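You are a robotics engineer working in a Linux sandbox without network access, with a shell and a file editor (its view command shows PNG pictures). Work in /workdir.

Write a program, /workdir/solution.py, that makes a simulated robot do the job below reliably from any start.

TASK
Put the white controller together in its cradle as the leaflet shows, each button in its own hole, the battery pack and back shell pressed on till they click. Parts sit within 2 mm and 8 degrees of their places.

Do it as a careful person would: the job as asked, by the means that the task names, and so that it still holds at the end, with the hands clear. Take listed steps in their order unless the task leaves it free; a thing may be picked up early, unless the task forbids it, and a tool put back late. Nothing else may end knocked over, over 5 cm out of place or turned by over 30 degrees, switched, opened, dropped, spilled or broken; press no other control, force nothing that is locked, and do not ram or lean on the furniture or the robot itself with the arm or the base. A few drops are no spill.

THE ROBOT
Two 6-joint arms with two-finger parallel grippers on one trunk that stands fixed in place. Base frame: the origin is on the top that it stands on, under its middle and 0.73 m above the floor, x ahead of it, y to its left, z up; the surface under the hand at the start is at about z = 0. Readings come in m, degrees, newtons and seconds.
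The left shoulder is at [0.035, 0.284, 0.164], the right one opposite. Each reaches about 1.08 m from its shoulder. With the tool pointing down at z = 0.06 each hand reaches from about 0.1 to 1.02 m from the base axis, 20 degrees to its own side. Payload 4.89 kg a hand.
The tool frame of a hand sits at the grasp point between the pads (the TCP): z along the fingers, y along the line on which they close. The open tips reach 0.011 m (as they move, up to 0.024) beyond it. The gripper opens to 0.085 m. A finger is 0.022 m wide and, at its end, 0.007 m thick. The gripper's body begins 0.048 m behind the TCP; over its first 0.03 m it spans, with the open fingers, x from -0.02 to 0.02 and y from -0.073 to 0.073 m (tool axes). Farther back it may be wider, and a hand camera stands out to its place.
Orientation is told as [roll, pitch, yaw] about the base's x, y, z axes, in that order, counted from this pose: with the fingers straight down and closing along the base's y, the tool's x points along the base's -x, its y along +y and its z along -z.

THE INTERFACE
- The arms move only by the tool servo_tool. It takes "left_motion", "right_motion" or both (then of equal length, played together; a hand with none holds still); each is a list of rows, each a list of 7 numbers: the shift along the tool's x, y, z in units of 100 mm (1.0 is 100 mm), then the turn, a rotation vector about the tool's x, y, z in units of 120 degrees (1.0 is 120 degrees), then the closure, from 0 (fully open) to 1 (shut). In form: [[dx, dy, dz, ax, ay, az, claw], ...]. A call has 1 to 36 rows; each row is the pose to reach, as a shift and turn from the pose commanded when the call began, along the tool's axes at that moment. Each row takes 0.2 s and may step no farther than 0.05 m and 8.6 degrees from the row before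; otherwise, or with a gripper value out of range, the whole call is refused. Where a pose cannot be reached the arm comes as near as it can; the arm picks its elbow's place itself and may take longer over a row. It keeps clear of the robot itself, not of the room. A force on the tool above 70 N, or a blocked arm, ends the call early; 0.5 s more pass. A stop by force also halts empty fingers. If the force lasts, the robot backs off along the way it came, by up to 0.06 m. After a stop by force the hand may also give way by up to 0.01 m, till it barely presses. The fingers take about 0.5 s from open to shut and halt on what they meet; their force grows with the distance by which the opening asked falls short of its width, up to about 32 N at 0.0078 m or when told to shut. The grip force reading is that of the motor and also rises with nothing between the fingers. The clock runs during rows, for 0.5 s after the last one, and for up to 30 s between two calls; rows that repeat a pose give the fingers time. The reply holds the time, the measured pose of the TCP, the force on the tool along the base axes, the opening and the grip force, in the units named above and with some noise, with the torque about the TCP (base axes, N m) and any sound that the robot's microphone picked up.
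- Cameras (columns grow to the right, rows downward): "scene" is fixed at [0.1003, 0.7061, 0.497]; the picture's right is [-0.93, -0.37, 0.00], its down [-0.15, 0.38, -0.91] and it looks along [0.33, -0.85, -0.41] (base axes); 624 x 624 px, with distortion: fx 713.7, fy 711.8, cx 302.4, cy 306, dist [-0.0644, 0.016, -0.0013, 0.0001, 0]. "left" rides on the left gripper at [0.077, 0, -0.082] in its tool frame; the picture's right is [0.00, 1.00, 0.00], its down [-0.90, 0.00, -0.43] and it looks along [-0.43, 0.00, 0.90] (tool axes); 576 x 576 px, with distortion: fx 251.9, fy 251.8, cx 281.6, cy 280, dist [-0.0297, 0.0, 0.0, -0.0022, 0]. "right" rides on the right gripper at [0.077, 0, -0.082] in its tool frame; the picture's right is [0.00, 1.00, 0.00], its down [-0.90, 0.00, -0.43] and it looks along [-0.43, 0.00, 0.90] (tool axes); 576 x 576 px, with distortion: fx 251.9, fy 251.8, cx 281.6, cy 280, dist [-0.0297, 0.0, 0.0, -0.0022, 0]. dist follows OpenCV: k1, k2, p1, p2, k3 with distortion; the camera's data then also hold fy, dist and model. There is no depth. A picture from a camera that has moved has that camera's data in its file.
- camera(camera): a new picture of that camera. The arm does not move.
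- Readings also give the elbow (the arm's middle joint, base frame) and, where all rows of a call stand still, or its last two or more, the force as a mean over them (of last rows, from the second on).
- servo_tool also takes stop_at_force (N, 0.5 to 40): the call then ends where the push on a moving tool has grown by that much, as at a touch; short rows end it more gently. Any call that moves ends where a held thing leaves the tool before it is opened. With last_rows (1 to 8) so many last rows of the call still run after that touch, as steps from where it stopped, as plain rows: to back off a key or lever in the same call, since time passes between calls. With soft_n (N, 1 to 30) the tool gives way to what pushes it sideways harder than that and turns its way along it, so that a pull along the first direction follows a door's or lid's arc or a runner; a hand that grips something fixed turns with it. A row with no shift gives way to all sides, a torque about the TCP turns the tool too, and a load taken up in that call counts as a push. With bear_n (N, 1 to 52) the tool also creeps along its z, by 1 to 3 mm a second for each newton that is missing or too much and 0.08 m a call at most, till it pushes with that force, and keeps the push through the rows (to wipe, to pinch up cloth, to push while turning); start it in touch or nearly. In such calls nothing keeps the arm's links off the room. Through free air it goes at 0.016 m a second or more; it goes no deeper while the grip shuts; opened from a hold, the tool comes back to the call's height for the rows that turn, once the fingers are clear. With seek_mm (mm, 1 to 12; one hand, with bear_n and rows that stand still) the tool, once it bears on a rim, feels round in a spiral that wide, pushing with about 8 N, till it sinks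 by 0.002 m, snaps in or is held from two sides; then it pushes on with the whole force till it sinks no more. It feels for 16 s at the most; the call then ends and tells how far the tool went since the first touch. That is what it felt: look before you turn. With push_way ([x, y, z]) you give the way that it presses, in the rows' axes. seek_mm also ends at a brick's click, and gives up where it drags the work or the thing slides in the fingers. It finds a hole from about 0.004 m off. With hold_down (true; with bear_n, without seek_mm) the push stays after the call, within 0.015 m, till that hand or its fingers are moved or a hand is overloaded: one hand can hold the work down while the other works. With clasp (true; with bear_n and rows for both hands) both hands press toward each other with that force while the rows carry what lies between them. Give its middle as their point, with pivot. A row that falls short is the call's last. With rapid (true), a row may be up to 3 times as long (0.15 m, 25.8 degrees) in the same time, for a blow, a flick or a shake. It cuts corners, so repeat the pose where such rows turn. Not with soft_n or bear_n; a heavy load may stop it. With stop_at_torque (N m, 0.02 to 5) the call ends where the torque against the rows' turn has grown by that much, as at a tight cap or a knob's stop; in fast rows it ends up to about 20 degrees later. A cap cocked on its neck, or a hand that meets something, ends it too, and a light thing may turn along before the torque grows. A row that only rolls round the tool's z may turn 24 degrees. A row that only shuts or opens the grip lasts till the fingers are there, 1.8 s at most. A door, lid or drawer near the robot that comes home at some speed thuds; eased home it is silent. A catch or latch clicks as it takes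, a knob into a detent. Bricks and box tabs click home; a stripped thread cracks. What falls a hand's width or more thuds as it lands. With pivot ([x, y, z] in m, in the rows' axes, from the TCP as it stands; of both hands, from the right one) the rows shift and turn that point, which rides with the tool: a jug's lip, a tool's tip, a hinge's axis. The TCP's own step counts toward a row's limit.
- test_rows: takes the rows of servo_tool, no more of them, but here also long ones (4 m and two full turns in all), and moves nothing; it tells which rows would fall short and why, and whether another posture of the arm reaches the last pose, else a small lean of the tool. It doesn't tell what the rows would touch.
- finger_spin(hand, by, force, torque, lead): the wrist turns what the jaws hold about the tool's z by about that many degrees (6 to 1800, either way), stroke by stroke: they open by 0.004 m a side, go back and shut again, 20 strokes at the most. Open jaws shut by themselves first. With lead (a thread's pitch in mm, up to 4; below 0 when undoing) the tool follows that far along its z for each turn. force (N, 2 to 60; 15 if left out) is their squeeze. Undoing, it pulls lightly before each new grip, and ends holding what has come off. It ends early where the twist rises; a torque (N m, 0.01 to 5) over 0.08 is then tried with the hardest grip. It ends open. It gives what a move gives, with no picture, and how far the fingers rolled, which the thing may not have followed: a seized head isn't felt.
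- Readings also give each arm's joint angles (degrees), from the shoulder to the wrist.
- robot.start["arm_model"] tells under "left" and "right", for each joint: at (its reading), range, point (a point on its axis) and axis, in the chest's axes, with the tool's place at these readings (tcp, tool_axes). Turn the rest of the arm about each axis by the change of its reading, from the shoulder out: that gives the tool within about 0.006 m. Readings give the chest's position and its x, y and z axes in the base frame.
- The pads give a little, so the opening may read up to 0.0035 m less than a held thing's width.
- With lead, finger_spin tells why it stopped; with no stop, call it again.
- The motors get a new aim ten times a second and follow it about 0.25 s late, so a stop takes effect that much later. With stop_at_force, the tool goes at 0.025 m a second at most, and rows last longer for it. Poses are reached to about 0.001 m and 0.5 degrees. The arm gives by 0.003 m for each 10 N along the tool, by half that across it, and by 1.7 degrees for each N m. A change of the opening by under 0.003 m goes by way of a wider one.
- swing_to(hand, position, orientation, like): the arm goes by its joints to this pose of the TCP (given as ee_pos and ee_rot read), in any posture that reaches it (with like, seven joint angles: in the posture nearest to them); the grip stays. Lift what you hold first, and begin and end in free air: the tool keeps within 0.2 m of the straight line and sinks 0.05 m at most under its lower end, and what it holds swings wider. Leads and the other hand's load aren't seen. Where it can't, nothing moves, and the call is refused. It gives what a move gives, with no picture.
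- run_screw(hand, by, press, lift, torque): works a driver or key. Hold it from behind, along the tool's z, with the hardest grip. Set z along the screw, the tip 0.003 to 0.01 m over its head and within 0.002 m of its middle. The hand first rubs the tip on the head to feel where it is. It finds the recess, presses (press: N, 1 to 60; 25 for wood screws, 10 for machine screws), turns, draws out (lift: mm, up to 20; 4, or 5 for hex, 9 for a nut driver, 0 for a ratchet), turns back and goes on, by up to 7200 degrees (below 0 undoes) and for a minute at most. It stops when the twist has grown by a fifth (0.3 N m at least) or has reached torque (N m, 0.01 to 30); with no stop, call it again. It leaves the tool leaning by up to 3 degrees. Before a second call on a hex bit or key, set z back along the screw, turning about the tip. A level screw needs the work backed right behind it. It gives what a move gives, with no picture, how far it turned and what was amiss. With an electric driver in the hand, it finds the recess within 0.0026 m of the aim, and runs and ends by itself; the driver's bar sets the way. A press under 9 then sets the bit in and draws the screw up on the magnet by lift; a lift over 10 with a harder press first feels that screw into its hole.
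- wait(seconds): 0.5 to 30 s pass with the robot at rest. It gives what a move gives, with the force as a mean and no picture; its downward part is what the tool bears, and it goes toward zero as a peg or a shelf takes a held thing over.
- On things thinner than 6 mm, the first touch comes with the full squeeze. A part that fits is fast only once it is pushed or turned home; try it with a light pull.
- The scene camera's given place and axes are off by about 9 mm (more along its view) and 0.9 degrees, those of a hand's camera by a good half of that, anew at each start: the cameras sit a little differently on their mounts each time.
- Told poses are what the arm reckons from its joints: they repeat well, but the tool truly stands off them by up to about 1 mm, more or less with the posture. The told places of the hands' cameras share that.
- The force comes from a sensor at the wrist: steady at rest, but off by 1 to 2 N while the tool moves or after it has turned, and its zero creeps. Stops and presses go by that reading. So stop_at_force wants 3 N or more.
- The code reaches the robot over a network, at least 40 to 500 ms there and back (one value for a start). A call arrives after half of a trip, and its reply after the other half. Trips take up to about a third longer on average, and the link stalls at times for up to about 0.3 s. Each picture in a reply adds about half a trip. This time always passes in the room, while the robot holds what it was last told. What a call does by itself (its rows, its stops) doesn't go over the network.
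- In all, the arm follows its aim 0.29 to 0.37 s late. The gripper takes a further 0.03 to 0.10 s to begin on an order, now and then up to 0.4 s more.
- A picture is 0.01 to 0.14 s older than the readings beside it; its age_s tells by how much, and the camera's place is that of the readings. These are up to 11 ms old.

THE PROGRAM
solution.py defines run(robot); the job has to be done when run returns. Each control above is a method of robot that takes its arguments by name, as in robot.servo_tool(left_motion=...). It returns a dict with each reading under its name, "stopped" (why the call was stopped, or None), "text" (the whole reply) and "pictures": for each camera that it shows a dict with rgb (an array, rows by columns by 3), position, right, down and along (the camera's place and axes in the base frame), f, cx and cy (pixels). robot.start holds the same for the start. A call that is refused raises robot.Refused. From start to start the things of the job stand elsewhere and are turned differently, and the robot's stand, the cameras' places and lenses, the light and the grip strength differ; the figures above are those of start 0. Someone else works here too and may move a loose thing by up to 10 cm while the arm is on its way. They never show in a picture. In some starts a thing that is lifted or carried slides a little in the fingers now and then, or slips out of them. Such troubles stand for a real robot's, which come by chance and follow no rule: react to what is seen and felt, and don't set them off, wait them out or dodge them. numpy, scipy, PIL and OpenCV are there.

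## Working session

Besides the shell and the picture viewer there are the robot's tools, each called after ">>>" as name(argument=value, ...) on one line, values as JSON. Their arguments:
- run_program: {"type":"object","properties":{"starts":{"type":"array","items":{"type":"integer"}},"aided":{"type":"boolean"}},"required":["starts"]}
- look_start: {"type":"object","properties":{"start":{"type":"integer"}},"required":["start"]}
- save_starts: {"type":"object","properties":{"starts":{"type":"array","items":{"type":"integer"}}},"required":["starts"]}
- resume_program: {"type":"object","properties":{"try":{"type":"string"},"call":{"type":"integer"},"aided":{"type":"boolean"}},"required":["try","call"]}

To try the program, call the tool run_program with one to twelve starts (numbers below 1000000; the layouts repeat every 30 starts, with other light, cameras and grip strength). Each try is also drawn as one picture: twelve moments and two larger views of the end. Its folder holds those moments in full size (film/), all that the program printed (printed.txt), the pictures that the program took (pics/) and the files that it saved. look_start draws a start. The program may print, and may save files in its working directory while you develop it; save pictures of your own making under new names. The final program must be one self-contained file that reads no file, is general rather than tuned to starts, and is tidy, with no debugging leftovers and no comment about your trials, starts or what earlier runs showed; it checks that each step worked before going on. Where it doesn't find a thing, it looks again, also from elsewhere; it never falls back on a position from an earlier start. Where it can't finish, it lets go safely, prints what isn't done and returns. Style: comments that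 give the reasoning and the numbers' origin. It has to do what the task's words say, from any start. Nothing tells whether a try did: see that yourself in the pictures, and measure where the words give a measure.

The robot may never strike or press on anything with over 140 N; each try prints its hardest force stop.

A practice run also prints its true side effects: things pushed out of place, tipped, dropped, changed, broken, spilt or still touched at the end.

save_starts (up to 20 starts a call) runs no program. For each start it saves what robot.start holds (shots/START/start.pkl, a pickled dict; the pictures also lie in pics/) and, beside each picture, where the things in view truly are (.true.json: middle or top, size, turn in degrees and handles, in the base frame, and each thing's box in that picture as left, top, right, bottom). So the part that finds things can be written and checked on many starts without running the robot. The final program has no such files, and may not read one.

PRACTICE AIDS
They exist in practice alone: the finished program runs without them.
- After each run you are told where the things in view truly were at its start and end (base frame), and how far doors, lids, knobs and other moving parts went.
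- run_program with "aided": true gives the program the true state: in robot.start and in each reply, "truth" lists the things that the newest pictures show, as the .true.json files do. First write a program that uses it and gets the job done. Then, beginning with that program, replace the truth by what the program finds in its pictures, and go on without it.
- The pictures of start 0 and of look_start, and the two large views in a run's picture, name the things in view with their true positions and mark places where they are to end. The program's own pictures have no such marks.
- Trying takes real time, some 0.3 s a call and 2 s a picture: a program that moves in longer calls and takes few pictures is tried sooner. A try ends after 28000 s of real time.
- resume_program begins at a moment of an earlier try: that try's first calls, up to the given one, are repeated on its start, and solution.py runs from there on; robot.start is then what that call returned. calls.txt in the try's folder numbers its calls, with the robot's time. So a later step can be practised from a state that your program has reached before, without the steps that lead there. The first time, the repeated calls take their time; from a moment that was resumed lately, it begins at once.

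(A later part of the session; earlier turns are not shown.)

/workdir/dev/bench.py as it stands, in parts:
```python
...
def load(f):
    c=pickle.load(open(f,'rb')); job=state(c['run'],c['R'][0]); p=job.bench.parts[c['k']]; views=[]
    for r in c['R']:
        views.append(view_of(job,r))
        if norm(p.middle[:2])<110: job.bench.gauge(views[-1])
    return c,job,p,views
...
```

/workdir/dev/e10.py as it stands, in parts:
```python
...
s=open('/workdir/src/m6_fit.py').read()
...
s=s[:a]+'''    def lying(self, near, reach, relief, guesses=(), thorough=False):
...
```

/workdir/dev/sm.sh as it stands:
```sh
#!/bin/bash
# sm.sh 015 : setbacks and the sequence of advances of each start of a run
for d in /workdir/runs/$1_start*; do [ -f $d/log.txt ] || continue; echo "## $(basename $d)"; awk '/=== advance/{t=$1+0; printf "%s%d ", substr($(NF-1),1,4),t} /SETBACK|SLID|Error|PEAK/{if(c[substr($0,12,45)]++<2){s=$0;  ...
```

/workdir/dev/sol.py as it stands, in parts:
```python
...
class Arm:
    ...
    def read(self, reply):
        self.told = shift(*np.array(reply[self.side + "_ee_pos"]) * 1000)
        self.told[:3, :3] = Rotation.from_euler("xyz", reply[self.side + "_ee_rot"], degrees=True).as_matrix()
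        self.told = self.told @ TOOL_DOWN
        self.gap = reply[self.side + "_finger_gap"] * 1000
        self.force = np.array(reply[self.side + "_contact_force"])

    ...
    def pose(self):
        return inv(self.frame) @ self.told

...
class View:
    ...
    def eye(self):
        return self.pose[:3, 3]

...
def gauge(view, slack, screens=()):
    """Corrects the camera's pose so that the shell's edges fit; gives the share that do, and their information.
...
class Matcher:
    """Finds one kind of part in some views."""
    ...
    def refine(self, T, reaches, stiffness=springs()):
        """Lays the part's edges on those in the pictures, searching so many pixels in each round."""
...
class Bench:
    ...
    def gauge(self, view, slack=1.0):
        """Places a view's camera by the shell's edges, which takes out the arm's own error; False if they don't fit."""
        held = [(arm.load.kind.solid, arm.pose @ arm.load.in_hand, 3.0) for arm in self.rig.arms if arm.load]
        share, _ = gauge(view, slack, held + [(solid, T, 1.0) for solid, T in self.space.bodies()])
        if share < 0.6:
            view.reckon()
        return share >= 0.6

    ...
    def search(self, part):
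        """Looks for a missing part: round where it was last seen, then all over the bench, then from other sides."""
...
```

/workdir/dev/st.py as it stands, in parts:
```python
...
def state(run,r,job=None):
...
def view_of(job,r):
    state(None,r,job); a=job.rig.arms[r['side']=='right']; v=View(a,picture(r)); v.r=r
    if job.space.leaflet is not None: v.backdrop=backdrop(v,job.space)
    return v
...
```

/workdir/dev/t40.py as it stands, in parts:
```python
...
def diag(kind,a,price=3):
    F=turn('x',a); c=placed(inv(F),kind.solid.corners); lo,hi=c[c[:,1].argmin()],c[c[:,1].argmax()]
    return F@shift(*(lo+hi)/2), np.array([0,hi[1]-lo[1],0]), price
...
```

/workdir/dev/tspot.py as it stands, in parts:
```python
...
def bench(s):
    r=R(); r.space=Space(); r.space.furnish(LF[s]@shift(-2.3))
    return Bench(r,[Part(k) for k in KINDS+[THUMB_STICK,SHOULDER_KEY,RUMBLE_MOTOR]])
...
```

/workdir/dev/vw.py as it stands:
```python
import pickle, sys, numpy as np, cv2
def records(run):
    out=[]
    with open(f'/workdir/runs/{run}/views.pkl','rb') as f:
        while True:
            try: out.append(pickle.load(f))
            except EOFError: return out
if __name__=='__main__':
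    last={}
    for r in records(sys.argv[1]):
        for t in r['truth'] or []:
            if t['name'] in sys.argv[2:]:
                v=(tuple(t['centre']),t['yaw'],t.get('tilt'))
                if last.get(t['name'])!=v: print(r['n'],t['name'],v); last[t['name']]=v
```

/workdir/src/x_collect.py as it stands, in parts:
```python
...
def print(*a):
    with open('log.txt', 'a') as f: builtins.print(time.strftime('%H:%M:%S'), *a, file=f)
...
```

>>> run_program(starts=[55,85,106,98,101,107,91], aided=true)

```text
start 55: the program ran to its end; ended at 1262 s after 644 calls; force stops 0; side effects: none; picture: runs/028_start55/film.png
truly, at the start (base frame, m): orange button middle [0.367, 0.385, 0.023], turned -90.0 degrees; teal button middle [0.359, 0.194, 0.023], turned -66.0 degrees; purple button middle [0.402, 0.311, 0.023], turned 99.0 degrees; pink button middle [0.371, 0.348, 0.023], turned -42.0 degrees; thumb stick middle [0.453, 0.173, 0.014], turned 24.0 degrees; thumb stick middle [0.17, 0.289, 0.028], turned -161.0 degrees; cross pad middle [0.264, 0.415, 0.014], turned -36.0 degrees; rumble motor middle [0.431, -0.047, 0.023], turned 9.0 degrees; rumble motor middle [0.171, 0.367, 0.023], turned 55.0 degrees; shoulder key middle [0.148, -0.123, 0.006], turned -49.0 degrees; shoulder key middle [0.138, 0.039, 0.006], turned -78.0 degrees; circuit board middle [0.397, 0.085, 0.029], turned -90.0 degrees; battery pack middle [0.144, -0.211, 0.013], turned -149.0 degrees; back shell middle [0.349, -0.228, 0.026], turned -61.0 degrees; controller leaflet middle [0.58, 0.085, 0.133], turned -90.0 degrees; front shell middle [0.266, 0.085, 0.041], turned -90.0 degrees
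truly, at the end (base frame, m): shoulder key middle [0.325, 0.038, 0.039], turned -90.0 degrees; shoulder key middle [0.324, 0.134, 0.039], turned -90.0 degrees; back shell middle [0.266, 0.086, 0.058], turned -90.0 degrees; front shell middle [0.266, 0.086, 0.041], turned -90.0 degrees; green work board middle [0.305, 0.085, 0.019], turned -90.0 degrees; controller leaflet middle [0.58, 0.085, 0.133], turned -90.0 degrees
Setback: the rumble motor no longer lies as it did.
Setback: the circuit board has left the fingers.
Setback: the circuit board is not where it was seen.
Setback: the circuit board has left the fingers.
The controller is put together.

start 85: the program ran to its end; ended at 1280 s after 727 calls; force stops 0; side effects: none; picture: runs/028_start85/film.png
truly, at the start (base frame, m): orange button middle [0.367, 0.385, 0.023], turned -90.0 degrees; teal button middle [0.359, 0.194, 0.023], turned -66.0 degrees; purple button middle [0.402, 0.311, 0.023], turned 99.0 degrees; pink button middle [0.371, 0.348, 0.023], turned -42.0 degrees; thumb stick middle [0.453, 0.173, 0.014], turned 24.0 degrees; thumb stick middle [0.17, 0.289, 0.028], turned -161.0 degrees; cross pad middle [0.264, 0.415, 0.014], turned -36.0 degrees; rumble motor middle [0.431, -0.047, 0.023], turned 9.0 degrees; rumble motor middle [0.171, 0.367, 0.023], turned 55.0 degrees; shoulder key middle [0.148, -0.123, 0.006], turned -49.0 degrees; shoulder key middle [0.138, 0.039, 0.006], turned -78.0 degrees; circuit board middle [0.397, 0.085, 0.029], turned -90.0 degrees; battery pack middle [0.144, -0.211, 0.013], turned -149.0 degrees; back shell middle [0.349, -0.228, 0.026], turned -61.0 degrees; controller leaflet middle [0.58, 0.085, 0.133], turned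 -90.0 degrees; front shell middle [0.266, 0.085, 0.041], turned -90.0 degrees
truly, at the end (base frame, m): shoulder key middle [0.324, 0.134, 0.039], turned -90.0 degrees; shoulder key middle [0.324, 0.037, 0.039], turned -90.0 degrees; back shell middle [0.266, 0.086, 0.058], turned -90.0 degrees; front shell middle [0.266, 0.086, 0.041], turned -90.0 degrees; green work board middle [0.305, 0.085, 0.019], turned -90.0 degrees; controller leaflet middle [0.58, 0.085, 0.133], turned -90.0 degrees
Setback: the battery pack is not where it was seen.
Setback: there is no free way to the battery pack.
The controller is put together.

start 106: the program ran to its end; ended at 979 s after 563 calls; force stops 0; side effects: none; picture: runs/028_start106/film.png
truly, at the start (base frame, m): orange button middle [0.191, -0.088, 0.009], turned -30.0 degrees; teal button middle [0.288, 0.272, 0.023], turned -153.0 degrees; purple button middle [0.172, -0.183, 0.009], turned 1.0 degrees; pink button middle [0.225, 0.181, 0.023], turned 25.0 degrees; thumb stick middle [0.199, 0.124, 0.011], turned -79.0 degrees; thumb stick middle [0.36, 0.222, 0.028], turned 94.0 degrees; cross pad middle [0.481, 0.186, 0.023], turned 121.0 degrees; rumble motor middle [0.47, 0.235, 0.023], turned -96.0 degrees; rumble motor middle [0.303, 0.32, 0.009], turned -177.0 degrees; shoulder key middle [0.282, -0.106, 0.02], turned -177.0 degrees; shoulder key middle [0.2, -0.278, 0.014], turned -19.0 degrees; circuit board middle [0.447, -0.015, 0.029], turned -90.0 degrees; battery pack middle [0.281, -0.161, 0.019], turned -158.0 degrees; back shell middle [0.433, -0.224, 0.026], turned 4.0 degrees; controller leaflet middle [0.63, -0.015, 0.133], turned -90.0 degrees; front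 shell middle [0.316, -0.015, 0.041], turned -90.0 degrees
truly, at the end (base frame, m): shoulder key middle [0.375, 0.033, 0.039], turned -89.0 degrees; shoulder key middle [0.376, -0.063, 0.039], turned -91.0 degrees; back shell middle [0.317, -0.015, 0.058], turned -90.0 degrees; green work board middle [0.355, -0.015, 0.019], turned -90.0 degrees; front shell middle [0.317, -0.015, 0.041], turned -89.0 degrees; controller leaflet middle [0.63, -0.015, 0.133], turned -90.0 degrees
Setback: the pink button has left the fingers.
Setback: the thumb stick has left the fingers.
Setback: the cross pad stopped 7.4 mm above its seat.
The controller is put together.

start 98: the program ran to its end; ended at 1156 s after 584 calls; force stops 0; side effects: none; picture: runs/028_start98/film.png
truly, at the start (base frame, m): orange button middle [0.124, 0.095, 0.009], turned 175.0 degrees; teal button middle [0.119, -0.104, 0.009], turned 151.0 degrees; purple button middle [0.185, 0.044, 0.023], turned 21.0 degrees; pink button middle [0.146, -0.073, 0.009], turned -176.0 degrees; thumb stick middle [0.237, -0.173, 0.028], turned -6.0 degrees; thumb stick middle [0.185, 0.254, 0.028], turned -9.0 degrees; cross pad middle [0.455, 0.169, 0.014], turned -93.0 degrees; rumble motor middle [0.337, 0.194, 0.023], turned 68.0 degrees; rumble motor middle [0.131, 0.196, 0.009], turned -51.0 degrees; shoulder key middle [0.424, -0.176, 0.02], turned -158.0 degrees; shoulder key middle [0.186, -0.248, 0.02], turned -179.0 degrees; circuit board middle [0.397, -0.065, 0.029], turned -90.0 degrees; battery pack middle [0.32, -0.179, 0.019], turned -166.0 degrees; back shell middle [0.347, -0.313, 0.026], turned 30.0 degrees; controller leaflet middle [0.582, -0.065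, 0.133], turned -90.0 degrees
truly, at the end (base frame, m): shoulder key middle [0.324, -0.017, 0.039], turned -90.0 degrees; shoulder key middle [0.324, -0.113, 0.039], turned -90.0 degrees; back shell middle [0.266, -0.065, 0.058], turned -90.0 degrees; front shell middle [0.266, -0.065, 0.041], turned -90.0 degrees; green work board middle [0.305, -0.065, 0.019], turned -90.0 degrees; controller leaflet middle [0.582, -0.065, 0.133], turned -90.0 degrees
Setback: the purple button no longer lies as it did.
Setback: the purple button is not where it was seen.
Setback: the cross pad stopped 9.1 mm above its seat.
The controller is put together.

start 101: the program ran to its end; ended at 956 s after 456 calls; force stops 0; side effects: none; picture: runs/028_start101/film.png
truly, at the start (base frame, m): orange button middle [0.201, 0.304, 0.009], turned 119.0 degrees; teal button middle [0.236, -0.017, 0.023], turned 35.0 degrees; purple button middle [0.363, 0.186, 0.023], turned 81.0 degrees; pink button middle [0.207, 0.165, 0.009], turned 138.0 degrees; thumb stick middle [0.492, 0.132, 0.028], turned 109.0 degrees; thumb stick middle [0.328, 0.333, 0.014], turned 70.0 degrees; cross pad middle [0.245, 0.114, 0.023], turned 134.0 degrees; rumble motor middle [0.241, 0.292, 0.023], turned -17.0 degrees; rumble motor middle [0.191, -0.015, 0.009], turned 167.0 degrees; shoulder key middle [0.223, -0.281, 0.02], turned 106.0 degrees; shoulder key middle [0.205, -0.103, 0.004], turned -77.0 degrees; circuit board middle [0.447, -0.015, 0.029], turned -90.0 degrees; battery pack middle [0.412, -0.139, 0.019], turned -52.0 degrees; back shell middle [0.402, -0.274, 0.026], turned -110.0 degrees; controller leaflet middle [0.63, -0.015, 0.133], turned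 -90.0 degrees; front shell middle [0.316, -0.015, 0.041], turned -90.0 degrees
truly, at the end (base frame, m): back shell middle [0.316, -0.015, 0.058], turned -90.0 degrees; front shell middle [0.316, -0.015, 0.041], turned -90.0 degrees; green work board middle [0.355, -0.015, 0.019], turned -90.0 degrees; controller leaflet middle [0.63, -0.015, 0.133], turned -90.0 degrees
The controller is put together.

start 107: the program ran to its end; ended at 924 s after 535 calls; force stops 0; side effects: none; picture: runs/028_start107/film.png
truly, at the start (base frame, m): orange button middle [0.348, 0.122, 0.023], turned 80.0 degrees; teal button middle [0.231, 0.041, 0.023], turned 28.0 degrees; purple button middle [0.438, 0.118, 0.023], turned -36.0 degrees; pink button middle [0.427, 0.321, 0.006], turned -10.0 degrees; thumb stick middle [0.304, 0.176, 0.028], turned 109.0 degrees; thumb stick middle [0.17, -0.025, 0.014], turned -52.0 degrees; cross pad middle [0.198, 0.299, 0.009], turned 99.0 degrees; rumble motor middle [0.454, 0.23, 0.023], turned -30.0 degrees; rumble motor middle [0.506, 0.018, 0.009], turned -164.0 degrees; shoulder key middle [0.246, -0.283, 0.02], turned -30.0 degrees; shoulder key middle [0.197, -0.224, 0.006], turned -120.0 degrees; circuit board middle [0.447, -0.015, 0.029], turned -90.0 degrees; battery pack middle [0.489, -0.175, 0.019], turned -108.0 degrees; back shell middle [0.382, -0.22, 0.026], turned -90.0 degrees; controller leaflet middle [0.629, 0.009, 0.133], turned -91.0 degrees; front shell middle [0.316, -0.015, 0.041], turned -90.0 degrees
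truly, at the end (base frame, m): thumb stick middle [0.318, -0.035, 0.031], turned -63.0 degrees; rumble motor middle [0.283, -0.072, 0.042], turned -90.0 degrees; rumble motor middle [0.283, 0.04, 0.041], turned 90.0 degrees; circuit board middle [0.335, -0.015, 0.051], turned -90.0 degrees; battery pack middle [0.329, -0.015, 0.052], turned -90.0 degrees; back shell middle [0.316, -0.015, 0.058], turned -90.0 degrees; front shell middle [0.316, -0.015, 0.041], turned -90.0 degrees; green work board middle [0.355, -0.015, 0.019], turned -90.0 degrees; controller leaflet middle [0.629, 0.009, 0.133], turned -91.0 degrees
Setback: the fingers shut to 0 mm, not on the pink button's 12.
Setback: the pink button is not where it was seen.
Setback: the orange button has left the fingers.
Setback: the back shell has left the fingers.
The controller is put together.

start 91: the program ran to its end; ended at 867 s after 507 calls; force stops 0; side effects: none; picture: runs/028_start91/film.png
truly, at the start (base frame, m): orange button middle [0.147, -0.015, 0.006], turned 82.0 degrees; teal button middle [0.383, 0.071, 0.023], turned 180.0 degrees; purple button middle [0.292, 0.203, 0.023], turned 41.0 degrees; pink button middle [0.282, 0.318, 0.006], turned -88.0 degrees; thumb stick middle [0.22, 0.293, 0.028], turned 160.0 degrees; thumb stick middle [0.139, 0.231, 0.014], turned 23.0 degrees; cross pad middle [0.362, 0.237, 0.023], turned 124.0 degrees; rumble motor middle [0.302, 0.14, 0.023], turned 12.0 degrees; rumble motor middle [0.411, 0.169, 0.023], turned 141.0 degrees; shoulder key middle [0.336, 0.091, 0.02], turned 89.0 degrees; shoulder key middle [0.146, -0.053, 0.006], turned 21.0 degrees; circuit board middle [0.397, -0.015, 0.029], turned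 -90.0 degrees; battery pack middle [0.224, -0.238, 0.019], turned 66.0 degrees; back shell middle [0.332, -0.22, 0.026], turned -90.0 degrees; controller leaflet middle [0.574, 0.078, 0.133], turned -88.0 degrees; green work board middle [0.305, -0.015, 0.019], turned -90.0 degrees
truly, at the end (base frame, m): shoulder key middle [0.324, -0.062, 0.039], turned -90.0 degrees; shoulder key middle [0.324, 0.033, 0.039], turned -89.0 degrees; back shell middle [0.266, -0.015, 0.058], turned -90.0 degrees; controller leaflet middle [0.574, 0.078, 0.133], turned -88.0 degrees; front shell middle [0.266, -0.015, 0.041], turned -90.0 degrees; green work board middle [0.305, -0.015, 0.019], turned -90.0 degrees
The controller is put together.
```

```bash
cd /workdir; grep -c "WAY OUT" runs/028*/log.txt | sed 's/runs.028_//; s/.log.txt//' | tr '\n' ' '; grep -h "no put" runs/028*/log.txt runs/027*/log.txt | cut -c1-60; (cd dev; python ver.py 028 | sed 's/\/0\/0//g; s/\/1\/0//g'); for s in 106 98; do grep -B14 "SETBACK the cross" runs/028_start$s/log.txt | grep "held\|lower\|plan\|measured" | cut -c1-150; done; dev/sm.sh 028 | grep -A3 start85 | cut -c1-260
```

```text
start101:1 start106:1 start107:1 start55:2 start85:2 start91:1 start98:0  495/ 849 no put 0 inf
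 495/ 849 no put None inf
 495/ 849 no put None inf
 545/ 914 no put 0 inf
 355/ 655 no put 0 inf
 433/ 761 no put 0 inf
 433/ 761 no put None inf
 433/ 762 no put None inf
 480/ 822 no put 0 inf
 278/ 551 no put 0 inf
 278/ 551 no put None inf
 318/ 606 no put 0 inf
 400/ 708 no put 0 inf
 446/ 786 no put 0 inf
 558/ 939 no put 0 inf
 558/ 939 no put None inf
 558/ 940 no put None inf
 558/ 940 no put None inf
 558/ 940 no put None inf
 603/1011 no put 0 inf
 716/1165 no put 0 inf
 431/ 719 no put 0 inf
 521/ 844 no put 0 inf
 618/ 979 no put 0 inf
 618/ 979 no put None inf
 618/ 979 no put None inf
 618/ 979 no put None inf
 618/ 979 no put None inf
 662/1039 no put 0 inf
 672/1058 no put after measuring inf
 672/1058 no put None inf
 715/1117 no put 0 inf
1139/1641 no put 0 inf
 152/ 328 no put 0 inf
 152/ 328 no put None inf
 282/ 544 no put 0 inf
 282/ 544 no put None inf
 325/ 612 no put 0 inf
 338/ 627 no put 0 inf
 338/ 627 no put None inf
 387/ 690 no put 0 inf
 610/1011 no put 0 inf
 158/ 286 no put 0 inf
 158/ 286 no put None inf
 158/ 286 no put None inf
 158/ 286 no put None inf
 211/ 338 no put 0 inf
 153/ 262 no put 0 inf
 704/ 852 no put 0 inf
 704/ 852 no put None inf
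 704/ 852 no put None inf
 704/ 852 no put None inf
 704/ 852 no put None inf
 752/ 903 no put 0 inf
 858/1003 no put after measuring inf
 858/1003 no put 0 inf
 436/ 590 no put 0 inf
 223/ 347 no put 0 inf
 223/ 347 no put None inf
 223/ 348 no put None inf
 223/ 348 no put None inf
 266/ 396 no put 0 inf
 266/ 396 no put None inf
 308/ 444 no put 0 inf
 459/ 623 no put 0 1.38
 465/ 630 no put None 1.26
 472/ 639 no put after measuring 19.05
 593/ 795 no put 0 inf
 593/ 795 no put None inf
 593/ 795 no put None inf
 593/ 795 no put None inf
 593/ 795 no put None inf
 634/ 846 no put 0 inf
28_start101 14 138 but 1.2 but 1.1 but 1.1 but 0.4 sti 0.4 sti 1.2 pad 0.6 key 1.0 key 1.0/0/1 mot 0.7 mot 0.7 boa 1.4 pac 1.5 she 1.0 snaps 2
28_start106 14 161 but 0.8 but 0.5/2/0 but 0.5 but 0.8 sti 0.3 sti 1.0 pad 0.5 key 1.0/0/-2 key 1.3 mot 0.9/0/-1 mot 0.8/0/-1 boa 0.5 pac 0.6/0/-1 she 1.0/0/-1 snaps 2
28_start107 13 162 but 0.4 but 0.4 but 0.4 but 0.4 sti 0.6 sti 0.6 pad 0.6 key 1.4/0/1 key 1.0/0/1 mot 1.3 mot 1.3 boa 0.4 pac 0.6 snaps 2
028_start55 14 177 but 0.4/2/0 but 0.4 but 0.6 but 0.4/2/0 sti 1.2 sti 0.6 pad 0.6 key 1.0 key 1.0 mot 1.3 mot 0.8/0/1 boa 1.4/0/1 pac 1.5/0/1 she 1.0 snaps 2
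028_start85 14 179 but 1.1 but 1.1 but 0.6 but 0.6 sti 1.2 sti 1.2 pad 0.6 key 1.0 key 0.0 mot 1.1 mot 0.7 boa 1.1/0/1 pac 1.1 she 1.4 snaps 2
028_start91 14 143 but 0.4 but 0.4 but 1.1/2/0 but 0.4 sti 0.6 sti 0.4 pad 0.6/0/1 key 1.0 key 0.0/0/1 mot 0.8 mot 0.8 boa 0.4 pac 0.6 she 1.0 snaps 2
028_start98 14 169 but 0.4/2/0 but 0.6 but 0.4 but 0.4 sti 0.4 sti 0.4 pad 0.4 key 0.0 key 0.0 mot 0.7/0/-1 mot 0.7 boa 1.7 pac 1.8 she 1.0 snaps 2
 561/ 933 lower [-0.05  0.51 -0.53  0.14 -0.03 -0.12] [-0.3 -0.2  0.3]
 577/ 961 held cross pad [0.76 0.7  0.67 0.61 0.61 0.56 0.55] doubt 0.13 moved [ 1.22 -0.1   0.71  0.06 -2.64  7.03] gap 12.0
 577/ 961 held cross pad [  9.  -46.1  66.1] tilt 3 yaw 173 TRUE err [-0.7 -0.  -1.3] tilt 3 yaw -1.0
 581/ 965 lower [ 0.03  0.24  0.16 -0.19 -0.25 -0.07] [0.  0.  0.6]
 583/ 969 lower [ 0.1  -0.3   7.56  0.    0.    0.  ] [0.6 0.  0.9]
 584/ 973 lower [ 0.2  -0.    7.46  0.    0.    0.  ] [0.  0.5 1.3]
 647/1061 lower [ 0.38 -0.32 -0.67  0.2   0.1   0.11] [0.1 0.  0.6]
 654/1082 held cross pad [0.75 0.73 0.7  0.62 0.58 0.54 0.51] doubt 0.33 moved [ -0.09   1.13  -0.58  -2.82   4.33 -86.44] gap 11.5
 654/1082 held cross pad [  9.3 -47.5  66.8] tilt 5 yaw -4 TRUE err [-0.4 -1.5 -0.5] tilt 2 yaw 180.0
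 662/1087 lower [-0.41 -0.    0.17 -0.27 -0.14  0.04] [ 0.6 -0.1 -0.1]
 664/1091 lower [ 0.4  -0.3   9.17  0.    0.    0.  ] [-0.4  0.3  0.8]
 666/1096 lower [-0.   -0.1   9.07  0.    0.    0.  ] [ 0.2 -0.1  0.9]
## 028_start85
teal103 pink168 purp208 oran247 thum291 thum335 cros385 cros449 shou500 shou536 shou580 shou633 shou689 shou732 rumb771 rumb806 circ854 batt894 
    917 !!! SETBACK the battery pack is not where it was seen
shou925 shou933 batt941 
```

>>> run_program(starts=[90,92,93,94,95,96,97], aided=true)

```text
start 90: the program ran to its end; ended at 784 s after 446 calls; force stops 0; side effects: none; picture: runs/029_start90/film.png
truly, at the start (base frame, m): orange button middle [0.357, 0.227, 0.009], turned 145.0 degrees; teal button middle [0.381, 0.17, 0.023], turned -12.0 degrees; purple button middle [0.298, 0.188, 0.023], turned 73.0 degrees; thumb stick middle [0.199, 0.093, 0.011], turned -103.0 degrees; thumb stick middle [0.493, 0.13, 0.028], turned -138.0 degrees; cross pad middle [0.178, -0.006, 0.009], turned 103.0 degrees; rumble motor middle [0.337, 0.189, 0.023], turned 109.0 degrees; rumble motor middle [0.231, -0.19, 0.023], turned -35.0 degrees; shoulder key middle [0.3, -0.018, 0.02], turned -152.0 degrees; shoulder key middle [0.471, -0.255, 0.02], turned 116.0 degrees; circuit board middle [0.447, -0.115, 0.029], turned -90.0 degrees; battery pack middle [0.172, -0.201, 0.005], turned -5.0 degrees; back shell middle [0.388, -0.413, 0.026], turned -173.0 degrees; controller leaflet middle [0.618, -0.115, 0.133], turned -90.0 degrees; green work board middle [0.355, -0.115, 0.019], turned -90.0 degrees; front shell middle [0.317, -0.115, 0.041], turned -90.0 degrees
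truly, at the end (base frame, m): back shell middle [0.316, -0.115, 0.058], turned -90.0 degrees; front shell middle [0.316, -0.115, 0.041], turned -90.0 degrees; green work board middle [0.355, -0.115, 0.019], turned -90.0 degrees; controller leaflet middle [0.618, -0.115, 0.133], turned -90.0 degrees
The controller is put together.

start 92: the program ran to its end; ended at 805 s after 462 calls; force stops 0; side effects: none; picture: runs/029_start92/film.png
truly, at the start (base frame, m): teal button middle [0.346, 0.316, 0.009], turned -41.0 degrees; purple button middle [0.325, 0.246, 0.023], turned -26.0 degrees; pink button middle [0.46, 0.225, 0.023], turned 88.0 degrees; thumb stick middle [0.176, 0.053, 0.014], turned 147.0 degrees; thumb stick middle [0.257, 0.4, 0.011], turned -170.0 degrees; cross pad middle [0.507, 0.148, 0.014], turned 79.0 degrees; rumble motor middle [0.353, 0.106, 0.023], turned 99.0 degrees; rumble motor middle [0.222, 0.219, 0.023], turned -166.0 degrees; shoulder key middle [0.231, -0.246, 0.02], turned 106.0 degrees; shoulder key middle [0.251, -0.018, 0.02], turned -32.0 degrees; circuit board middle [0.447, -0.015, 0.029], turned -90.0 degrees; battery pack middle [0.209, -0.132, 0.016], turned 105.0 degrees; back shell middle [0.455, -0.23, 0.026], turned -85.0 degrees; controller leaflet middle [0.633, -0.066, 0.133], turned -90.0 degrees; front shell middle [0.316, -0.015, 0.041], turned -90.0 degrees; green work board middle [0.355, -0.015, 0.019], turned -90.0 degrees
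truly, at the end (base frame, m): shoulder key middle [0.374, 0.033, 0.039], turned -90.0 degrees; shoulder key middle [0.375, -0.063, 0.039], turned -90.0 degrees; back shell middle [0.316, -0.015, 0.058], turned -90.0 degrees; green work board middle [0.355, -0.015, 0.019], turned -90.0 degrees; front shell middle [0.316, -0.015, 0.041], turned -90.0 degrees; controller leaflet middle [0.633, -0.066, 0.133], turned -90.0 degrees
The controller is put together.

start 93: the program ran to its end; ended at 825 s after 423 calls; force stops 0; side effects: none; picture: runs/029_start93/film.png
truly, at the start (base frame, m): orange button middle [0.233, 0.176, 0.023], turned -117.0 degrees; teal button middle [0.375, 0.255, 0.023], turned 97.0 degrees; purple button middle [0.182, 0.186, 0.009], turned -28.0 degrees; pink button middle [0.24, 0.329, 0.009], turned 27.0 degrees; thumb stick middle [0.229, -0.097, 0.028], turned 21.0 degrees; thumb stick middle [0.315, 0.344, 0.014], turned -167.0 degrees; cross pad middle [0.488, 0.143, 0.023], turned 123.0 degrees; rumble motor middle [0.194, 0.14, 0.009], turned 113.0 degrees; rumble motor middle [0.483, 0.242, 0.023], turned 90.0 degrees; shoulder key middle [0.18, -0.269, 0.006], turned 127.0 degrees; shoulder key middle [0.278, -0.366, 0.006], turned -113.0 degrees; circuit board middle [0.447, -0.015, 0.029], turned -90.0 degrees; battery pack middle [0.206, -0.174, 0.015], turned 46.0 degrees; back shell middle [0.411, -0.18, 0.026], turned -13.0 degrees; controller leaflet middle [0.628, -0.033, 0.133], turned -90.0 degrees; front shell middle [0.317, -0.015, 0.041], turned -90.0 degrees
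truly, at the end (base frame, m): back shell middle [0.317, -0.014, 0.058], turned -90.0 degrees; front shell middle [0.317, -0.015, 0.041], turned -89.0 degrees; green work board middle [0.355, -0.015, 0.019], turned -90.0 degrees; controller leaflet middle [0.628, -0.033, 0.133], turned -90.0 degrees
The controller is put together.

start 94: the program ran to its end; ended at 1001 s after 522 calls; force stops 0; side effects: none; picture: runs/029_start94/film.png
truly, at the start (base frame, m): orange button middle [0.479, 0.321, 0.023], turned -150.0 degrees; teal button middle [0.323, 0.316, 0.023], turned 132.0 degrees; purple button middle [0.184, 0.381, 0.009], turned -112.0 degrees; pink button middle [0.188, 0.161, 0.009], turned -63.0 degrees; thumb stick middle [0.202, 0.014, 0.014], turned -10.0 degrees; thumb stick middle [0.195, 0.104, 0.014], turned 115.0 degrees; cross pad middle [0.201, 0.235, 0.014], turned 87.0 degrees; rumble motor middle [0.511, 0.124, 0.009], turned -8.0 degrees; rumble motor middle [0.433, 0.354, 0.023], turned -3.0 degrees; shoulder key middle [0.487, -0.086, 0.02], turned -2.0 degrees; shoulder key middle [0.239, 0.011, 0.02], turned 68.0 degrees; circuit board middle [0.447, 0.085, 0.029], turned -90.0 degrees; battery pack middle [0.492, -0.031, 0.019], turned 130.0 degrees; back shell middle [0.225, -0.258, 0.021], turned 162.0 degrees; controller leaflet middle [0.63, 0.085, 0.133], turned -90.0 degrees; front shell middle [0.316, 0.085, 0.041], turned -90.0 degrees
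truly, at the end (base frame, m): back shell middle [0.316, 0.085, 0.058], turned -90.0 degrees; front shell middle [0.316, 0.085, 0.041], turned -90.0 degrees; green work board middle [0.355, 0.085, 0.019], turned -90.0 degrees; controller leaflet middle [0.63, 0.085, 0.133], turned -90.0 degrees
Setback: the fingers shut to 0 mm, not on the thumb stick's 11.
Setback: the thumb stick is not where it was seen.
The controller is put together.

start 95: the program ran to its end; ended at 1038 s after 479 calls; force stops 0; side effects: none; picture: runs/029_start95/film.png
truly, at the start (base frame, m): orange button middle [0.321, 0.346, 0.023], turned 5.0 degrees; teal button middle [0.377, 0.136, 0.023], turned -107.0 degrees; purple button middle [0.366, 0.352, 0.023], turned 148.0 degrees; pink button middle [0.338, 0.18, 0.023], turned 30.0 degrees; thumb stick middle [0.237, 0.221, 0.028], turned 88.0 degrees; thumb stick middle [0.461, 0.263, 0.011], turned 102.0 degrees; cross pad middle [0.167, 0.245, 0.023], turned -3.0 degrees; rumble motor middle [0.125, 0.143, 0.009], turned -167.0 degrees; rumble motor middle [0.247, 0.373, 0.009], turned -62.0 degrees; shoulder key middle [0.175, 0.076, 0.02], turned 169.0 degrees; shoulder key middle [0.128, -0.119, 0.006], turned -4.0 degrees; circuit board middle [0.397, 0.035, 0.029], turned -90.0 degrees; battery pack middle [0.301, -0.3, 0.014], turned 118.0 degrees; back shell middle [0.332, -0.17, 0.026], turned -90.0 degrees; controller leaflet middle [0.58, 0.035, 0.133], turned -90.0 degrees; green work board middle [0.305, 0.035, 0.019], turned -90.0 degrees
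truly, at the end (base frame, m): shoulder key middle [0.325, -0.012, 0.039], turned -90.0 degrees; shoulder key middle [0.325, 0.084, 0.039], turned -90.0 degrees; back shell middle [0.267, 0.036, 0.058], turned -90.0 degrees; front shell middle [0.267, 0.036, 0.041], turned -90.0 degrees; green work board middle [0.305, 0.035, 0.019], turned -90.0 degrees; controller leaflet middle [0.58, 0.035, 0.133], turned -90.0 degrees
Setback: the cross pad stopped 7.7 mm above its seat.
The controller is put together.

start 96: the program ran to its end; ended at 941 s after 507 calls; force stops 0; side effects: none; picture: runs/029_start96/film.png
truly, at the start (base frame, m): orange button middle [0.371, 0.301, 0.023], turned -101.0 degrees; teal button middle [0.337, 0.286, 0.023], turned -18.0 degrees; pink button middle [0.4, 0.274, 0.023], turned -52.0 degrees; thumb stick middle [0.462, 0.18, 0.028], turned 75.0 degrees; cross pad middle [0.417, 0.091, 0.023], turned -96.0 degrees; rumble motor middle [0.457, 0.23, 0.023], turned 85.0 degrees; rumble motor middle [0.481, -0.127, 0.023], turned 131.0 degrees; shoulder key middle [0.223, -0.142, 0.02], turned 111.0 degrees; shoulder key middle [0.274, -0.187, 0.02], turned -109.0 degrees; circuit board middle [0.447, -0.015, 0.029], turned -90.0 degrees; battery pack middle [0.208, -0.249, 0.016], turned 179.0 degrees; back shell middle [0.442, -0.256, 0.026], turned 100.0 degrees; controller leaflet middle [0.63, -0.015, 0.133], turned -90.0 degrees; green work board middle [0.355, -0.015, 0.019], turned -90.0 degrees; front shell middle [0.316, -0.015, 0.041], turned -90.0 degrees
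truly, at the end (base frame, m): thumb stick middle [0.318, 0.006, 0.031], turned -155.0 degrees; thumb stick middle [0.318, -0.034, 0.031], turned -10.0 degrees; back shell middle [0.316, -0.014, 0.058], turned -90.0 degrees; front shell middle [0.316, -0.014, 0.041], turned -89.0 degrees; green work board middle [0.355, -0.015, 0.019], turned -90.0 degrees; controller leaflet middle [0.63, -0.015, 0.133], turned -90.0 degrees
Setback: the thumb stick has left the fingers.
Setback: the rumble motor has left the fingers.
Setback: the rumble motor has left the fingers.
The controller is put together.

start 97: the program ran to its end; ended at 1031 s after 612 calls; force stops 0; side effects: none; picture: runs/029_start97/film.png
truly, at the start (base frame, m): orange button middle [0.177, 0.166, 0.009], turned -175.0 degrees; teal button middle [0.287, 0.319, 0.023], turned -151.0 degrees; purple button middle [0.204, 0.16, 0.009], turned 176.0 degrees; pink button middle [0.304, 0.244, 0.023], turned 46.0 degrees; thumb stick middle [0.451, 0.266, 0.028], turned 37.0 degrees; thumb stick middle [0.293, 0.354, 0.028], turned -90.0 degrees; cross pad middle [0.385, 0.337, 0.023], turned -72.0 degrees; rumble motor middle [0.285, -0.075, 0.023], turned -75.0 degrees; rumble motor middle [0.245, 0.324, 0.023], turned 19.0 degrees; shoulder key middle [0.23, 0.097, 0.02], turned -81.0 degrees; shoulder key middle [0.261, -0.32, 0.006], turned -164.0 degrees; circuit board middle [0.447, 0.035, 0.029], turned -90.0 degrees; battery pack middle [0.501, -0.078, 0.016], turned -81.0 degrees; back shell middle [0.4, -0.239, 0.026], turned -112.0 degrees; controller leaflet middle [0.63, 0.035, 0.133], turned -90.0 degrees; front shell middle [0.316, 0.035, 0.041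], turned -90.0 degrees
truly, at the end (base frame, m): back shell middle [0.316, 0.036, 0.058], turned -88.0 degrees; front shell middle [0.316, 0.036, 0.041], turned -88.0 degrees; green work board middle [0.355, 0.035, 0.019], turned -90.0 degrees; controller leaflet middle [0.63, 0.035, 0.133], turned -90.0 degrees
Setback: the rumble motor is not where it was seen.
Setback: the rumble motor has left the fingers.
Setback: the battery pack stopped 3.1 mm above its seat.
Setback: the battery pack stopped 2.0 mm above its seat.
Setback: the battery pack stopped 1.9 mm above its seat.
Setback: the battery pack has left the fingers.
Setback: the back shell has left the fingers.
Setback: the back shell has left the fingers.
The controller is put together.
```

```bash
cd /workdir; (cd dev; python ver.py 029 | sed 's/\/0\/0//g; s/\/1\/0//g'); sed -n '/advance battery/,/advance back/p' runs/029_start97/log.txt | grep "held\|lower\|plan\|measured\|SETB\|HEARD\|check score.*\(circ\|batt\)" | cut -c1-135 | head -34; grep -B14 "SETBACK the cross" runs/029_start95/log.txt | grep "held" | cut -c1-150
```

```text
029_start90 14 135 but 0.4 but 0.4 but 0.4 but 0.4 sti 0.6 sti 0.4 pad 0.6/0/1 key 1.4 key 0.0/0/1 mot 1.3 mot 1.3 boa 1.4/0/1 pac 1.8 she 1.0 snaps 2
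029_start92 14 138 but 1.1 but 1.1 but 1.1 but 1.1 sti 0.4 sti 0.6 pad 1.2 key 1.0 key 0.0 mot 0.6 mot 0.7/5/0 boa 0.4 pac 0.6 she 1.0 snaps 2
029_start93 14 128 but 0.8 but 0.9 but 0.6/2/0 but 0.7/2/0 sti 1.0 sti 1.0 pad 0.6/0/-1 key 0.8 key 0.2/0/-1 mot 0.9/135/-1 mot 0.9/0/-1 boa 1.5 pac 1.6 she 1.0/0/-1 snaps 2
029_start94 14 145 but 0.4 but 0.4 but 0.4 but 0.4 sti 0.6 pad 0.6/0/1 sti 1.1 key 1.0 key 0.0 mot 0.7 mot 0.8 boa 1.4/0/1 pac 1.5 she 1.0 snaps 2
029_start95 14 140 but 0.4 but 0.4 but 0.4 but 0.4 sti 0.4 sti 0.4 pad 0.6 key 0.0 key 0.0 mot 1.2/0/-1 mot 0.8 boa 1.4 pac 1.5 she 1.0 snaps 2
029_start96 14 155 but 0.8 but 0.5 but 0.5 but 0.8/2/0 sti 0.3 sti 0.1 pad 0.5 key 0.2/0/-1 key 1.3/0/-1 mot 0.9/129/-1 mot 0.8/0/-1 boa 0.5/0/-1 pac 0.6/0/-1 she 1.0/0/-1 snaps 2
029_start97 14 185 but 0.7 but 0.5 but 0.8/2/0 but 0.4 sti 0.9 sti 0.3 pad 0.1 key 0.4 key 0.7 mot 0.6 mot 1.0/22/0 boa 0.5/0/-1 pac 0.8 she 1.4 snaps 2
 705/1225 measured 2 score 0.93 rival 0.82 agree 1.00 battery pack [ 167.9 -119.3   15. ] tilt 40 yaw -83 TRUE err [ 0.3 -0.2  0.5] til
 705/1227 plan right w 46 costs 2.3 2.6 0.3 open 58 58 lean 12 30 seat None
 714/1237 lower [-0.54 -0.05 -0.91  0.18 -0.09  0.14] [-0.2  0.3  0.1]
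 724/1256 held battery pack [1.31 1.27] doubt 0.06 moved [ 0.24  0.07 -0.64  0.68 -0.11  0.23] gap 46.0
 724/1256 held battery pack [-0.8 -0.3 69.4] tilt 1 yaw -91 TRUE err [ 0.4 -0.   0.9] tilt 1 yaw -89.0
 727/1262 lower [-0.41 -0.54 -0.34 -0.13  0.09  0.21] [ 0.4 -0.7  0.1]
 729/1268 lower [-0.09  0.3   3.16  0.    0.    0.  ] [0.1 0.4 0.4]
 731/1276 lower [-0.1   0.1   3.16  0.    0.    0.  ] [0.2 0.1 0.4]
 731/1276 !!! SETBACK the battery pack stopped 3.1 mm above its seat
 735/1288 held battery pack [1.33 1.29] doubt 0.06 moved [ 0.2  -0.28 -0.13  0.17  0.08 -0.07] gap 46.0
 735/1288 held battery pack [-0.8 -0.3 68.7] tilt 0 yaw -90 TRUE err [0.4 0.  1.2] tilt 0 yaw -88.0
 738/1292 lower [-0.01 -0.38  0.09  0.3  -0.03  0.14] [0.3 0.3 0.1]
 740/1298 lower [ 0.22  0.59  1.99  0.09 -0.2  -0.05] [0.  0.5 5.9]
 741/1303 lower [ 0.01  0.2   1.89 -0.17 -0.1  -0.1 ] [-1.3 -1.3  9.7]
 741/1303 !!! SETBACK the battery pack stopped 2.0 mm above its seat
 747/1317 held battery pack [1.33 1.29] doubt 0.06 moved [ 0.19  0.27  0.18 -0.01  0.03 -0.01] gap 46.0
 747/1317 held battery pack [-1.3 -0.6 69.2] tilt 0 yaw -90 TRUE err [-0.2 -0.3  0.7] tilt 0 yaw -88.0
 750/1321 lower [-0.54  0.3   0.14  0.48 -0.1   0.25] [ 0.1 -0.2  0.1]
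 752/1326 lower [ 0.31  0.29  2.14  0.09 -0.1   0.05] [ 0.2 -1.1  4.3]
 753/1331 lower [ 0.01  0.2   1.84  0.09 -0.1  -0.05] [-0.5 -2.4  9.6]
 753/1331 !!! SETBACK the battery pack stopped 1.9 mm above its seat
 760/1349 held battery pack [1.18 1.14] doubt 0.07 moved [-0.74  0.24  0.59 -0.18 -0.38 -0.18] gap 46.0
 760/1349 held battery pack [ -25.1 -175.8   62.5] tilt 0 yaw -90 TRUE err [-0.1 -0.1 -0.1] tilt 1 yaw -88.0
 765/1356 lower [ 0.33  0.36  0.23  0.03  0.02 -0.21] [-0.3 -0.3  0. ]
 772/1369 check score 1.01 doubt 0.08 agree 1.00 circuit board [ 4.8 -0.  51.2] tilt 0 yaw -91 TRUE err [-0.1 -0.5  0.6] tilt 0 yaw -89
 781/1384 measured 2 score 1.02 rival 0.79 agree 1.00 shoulder key [ 44.6 -48.   38.9] tilt 0 yaw -90 TRUE err [ 0.1 -0.4  0.4] tilt 0 
 792/1401 measured 2 score 0.95 rival 0.74 agree 0.75 shoulder key [44.2 47.9 39.1] tilt 0 yaw -90 TRUE err [-0.1 -0.5  0.6] tilt 0 yaw
 800/1412 measured 2 score 1.07 rival 0.84 agree 1.00 battery pack [ -26.7 -175.8   19.7] tilt 0 yaw -90 TRUE err [-0.6 -0.2  1.2] tilt
 800/1413 plan left w 46 costs 0.8 0.4 0.3 open 58 58 lean 0 0 seat 0
 811/1425 lower [-0.   -0.4  -0.06 -0.29 -0.01 -0.18] [-0.6 -1.  -0.2]
 818/1436   stopped left stopped in row 7 (left hand): the held thing left the tool; the commanded pose is now the  [ 0.3 -1.  -0.5]
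 818/1436   HEARD stopped in row 7 (left hand): the held thing left the tool; the commanded pose is now the measured one
 818/1436 !!! SETBACK the battery pack has left the fingers
 829/1455 measured 2 score 1.15 rival 0.87 agree 1.00 battery pack [ -8. -37.  55.] tilt 7 yaw -89 TRUE err [0.2 0.2 0.4] tilt 7 yaw -8
 566/ 932 held cross pad [0.63 0.63 0.62 0.58 0.55 0.54 0.53] doubt 0.14 moved [ 1.62 -1.04 -0.46 -4.15  0.09 -7.27] gap 11.7
 566/ 932 held cross pad [  9.9 -47.7  65.9] tilt 2 yaw -172 TRUE err [-1.2 -0.6  0.1] tilt 1 yaw -90.0
```

```bash
cd /workdir/dev && cat > cy.py <<'E'
import glob,re,numpy as np,sys
from vw import records
for d in sorted(glob.glob('/workdir/runs/019_*')+glob.glob('/workdir/runs/02[016789]_*')+glob.glob('/workdir/runs/03*')):
    try: L=open(d+'/log.txt').read().split('\n')
    except OSError: continue
    for i,l in enumerate(L):
        if 'held cross pad' in l and 'doubt' in l and 'TRUE' in L[i+1]:
            mv=np.array(re.search(r'moved \[(.*?)\]',l).group(1).split(),float); m=re.search(r'pad \[(.*?)\] tilt (\S+) yaw (\S+) TRUE err \[(.*?)\] tilt (\S+) yaw (\S+)',L[i+1])
            p=np.array(m.group(1).split(),float)
            if np.hypot(*p[:2])>70: continue
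            w=lambda a:(a+45)%90-45; e=w(float(m.group(3))-float(m.group(6))); g=w(e+mv[5]); sc=re.search(r'pad \[(\S+)',l).group(1)
            fail=any('SETBACK the cross' in x for x in L[i:i+9]); n=[x.split()[-2] for x in L[i-6:i] if ' pic ' in x]
            print(d.split('/')[-1].replace('_start','/'),n[0] if fail or abs(e)>3 else '',sc,'g%d m%d'%(g,e),'FAIL' if fail else '',end=' | ')
E
python cy.py
```

```text
019/36 65 0.9 g0 m-4 FAIL | 019/36  0.91 g-5 m0  | 019/39 67 0.82 g0 m0 FAIL | 019/39 69 0.82 g0 m1 FAIL | 019/39 71 0.76 g1 m1 FAIL | 019/39  0.85 g-1 m-3  | 019/44  0.64 g2 m2  | 019/48  0.92 g-2 m-1  | 019/60  0.85 g0 m-2  | 019/61  0.8 g0 m0  | 019/68  0.87 g0 m0  | 020/32  0.94 g0 m0  | 020/33  0.86 g0 m0  | 020/45 69 0.87 g0 m-4  | 020/45  0.8 g-3 m0  | 020/49  0.88 g0 m0  | 020/67  0.97 g0 m0  | 020/71  0.85 g0 m0  | 020/77  0.81 g0 m-1  | 021/34  0.94 g-3 m0  | 021/35 75 0.7 g0 m2 FAIL | 021/35  0.8 g1 m0  | 021/40  0.82 g-2 m-2  | 021/42  0.83 g0 m1  | 021/43  0.92 g0 m0  | 021/46 75 0.75 g0 m-4  | 021/49  0.81 g0 m-1  | 026/21  0.99 g0 m0  | 026/22  0.71 g2 m0  | 026/23  0.9 g41 m1  | 026/23  0.84 g0 m0  | 026/25  0.82 g0 m-2  | 026/27  0.79 g0 m-3  | 026/28  0.9 g0 m-1  | 027/50  0.93 g0 m1  | 027/54  0.83 g-1 m-2  | 027/55  0.92 g-5 m-1  | 027/56  0.76 g0 m0  | 027/58  0.69 g-2 m-3  | 027/59  0.91 g0 m-1  | 027/85  0.88 g1 m1  | 028/101  0.88 g0 m-2  | 028/106 96 0.76 g1 m-6 FAIL | 028/106  0.87 g-5 m0  | 028/107  0.88 g0 m0  | 028/55  0.91 g0 m0  | 028/85  0.86 g0 m-1  | 028/91  0.83 g0 m0  | 028/98 97 0.75 g0 m-4 FAIL | 028/98  0.89 g-2 m2  | 029/90  0.87 g1 m0  | 029/92  0.87 g-1 m0  | 029/93  0.89 g0 m1  | 029/94  0.88 g0 m-3  | 029/95 75 0.63 g0 m8 FAIL | 029/95  0.73 g8 m2  | 029/96  0.68 g1 m-1  | 029/97  0.76 g-2 m-2  | 
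```

```bash
cd /workdir/dev && grep -n "CROSS_PAD = " -A4 ../src/m5_kinds.py | cut -c1-140 | tail -3; cat > cy2.py <<'E'
from st import *
import glob,re
out=[]
for d in sorted(glob.glob('/workdir/runs/019_*')+glob.glob('/workdir/runs/02[016789]_*'))[int(sys.argv[1])::2]:
    run=d.split('/')[-1]; L=open(d+'/log.txt').read().split('\n'); R=None
    for i,l in enumerate(L):
        if 'held cross pad' in l and 'doubt' in l and 'TRUE' in L[i+1]:
            n=[int(x.split()[-2]) for x in L[i-7:i] if ' pic ' in x][-2:]; R=R or records(run); job=state(run,R[n[0]])
            views=[view_of(job,R[k]) for k in n]; arm=views[0].arm; part=arm.load; kind=part.kind; guess=arm.pose@part.in_hand
            if norm(guess[:2,3])>70: continue
            [job.bench.gauge(v) or job.bench.gauge(v,4.0) for v in views]; M=Matcher(kind,views); axes=np.kron(np.eye(2),arm.pose[:3,:3])
            ty=float(re.search(r'yaw (\S+)$',L[i+1]).group(1)); sh=[t['yaw'] for k in n for t in R[k]['truth'] if t['name']=='front shell']; ty-=sh[-1]+90 if sh else 0
            err=lambda T:(np.degrees(np.arctan2(-T[1,1],-T[0,1]))-ty+45)%90-45; row=[err(guess)]
            for pl in (10,1.5,0.7,0.3):
                f=M.refine(guess,(4,3,2.5,2,2),axes@np.diag(np.array([5,1,5,.5,10,pl])**-2.)@axes.T); row+=[err(f.pose),f.score]
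            out.append((run,n[0],row))
pickle.dump(out,open('/tmp/cy%s.pkl'%sys.argv[1],'wb'))
E
python cy2.py 0 & python cy2.py 1; wait; python - <<'E'
import pickle,numpy as np
np.set_printoptions(precision=2,suppress=True,linewidth=150)
o=sum((pickle.load(open('/tmp/cy%d.pkl'%k,'rb')) for k in (0,1)),[]); A=np.array([r[2] for r in o]); ok=abs(A[:,0])<20
print(len(A),'rms',np.sqrt((A[ok][:,[0,1,3,5,7]]**2).mean(0)),'>3',(abs(A[ok][:,[0,1,3,5,7]])>3).sum(0))
for r in sorted(o):
    if max(abs(r[2][0]),abs(r[2][1]))>3.5: print(r[0],r[1],np.array(r[2]))
E
```

```text
151-                 + [pinch("y", (0, 0, 4.7), (8, 23.4, 7.3)), pinch("z", (0, 0, 9), (7, 7, 18))],
152-                 [shift(*CROSS_HOLE, 26.7)], entry=8.5, drop=4, turns=4,
153-                 rests=((66, 0), (64, 45), (180, 0)), sides=(0, 45), twins=[(0, 0, a) for a in range(15, 90, 15)])
58 rms [2.17 1.65 1.48 1.96 2.13] >3 [5 4 2 6 6]
021_start34 83 [-3.88 -0.41  0.9  -1.71  0.89 -3.08  0.85 -3.76  0.82]
021_start35 75 [ 1.24 -4.08  0.58  2.63  0.68  1.8   0.69  1.28  0.65]
026_start22 79 [4.08 1.29 0.67 2.43 0.65 3.54 0.62 3.9  0.61]
026_start23 85 [40.34 36.12  0.68 38.35  0.65 40.2   0.66 40.32  0.63]
027_start55 94 [-4.96 -0.88  0.88 -1.76  0.87 -3.7   0.78 -4.81  0.76]
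028_start106 96 [ 1.96 -5.05  0.72 -0.3   0.64  1.74  0.65  1.92  0.65]
028_start106 98 [-5.08  0.58  0.83 -3.61  0.8  -4.83  0.8  -5.04  0.79]
029_start95 77 [9.83 3.33 0.69 6.4  0.6  9.13 0.55 9.74 0.53]
```

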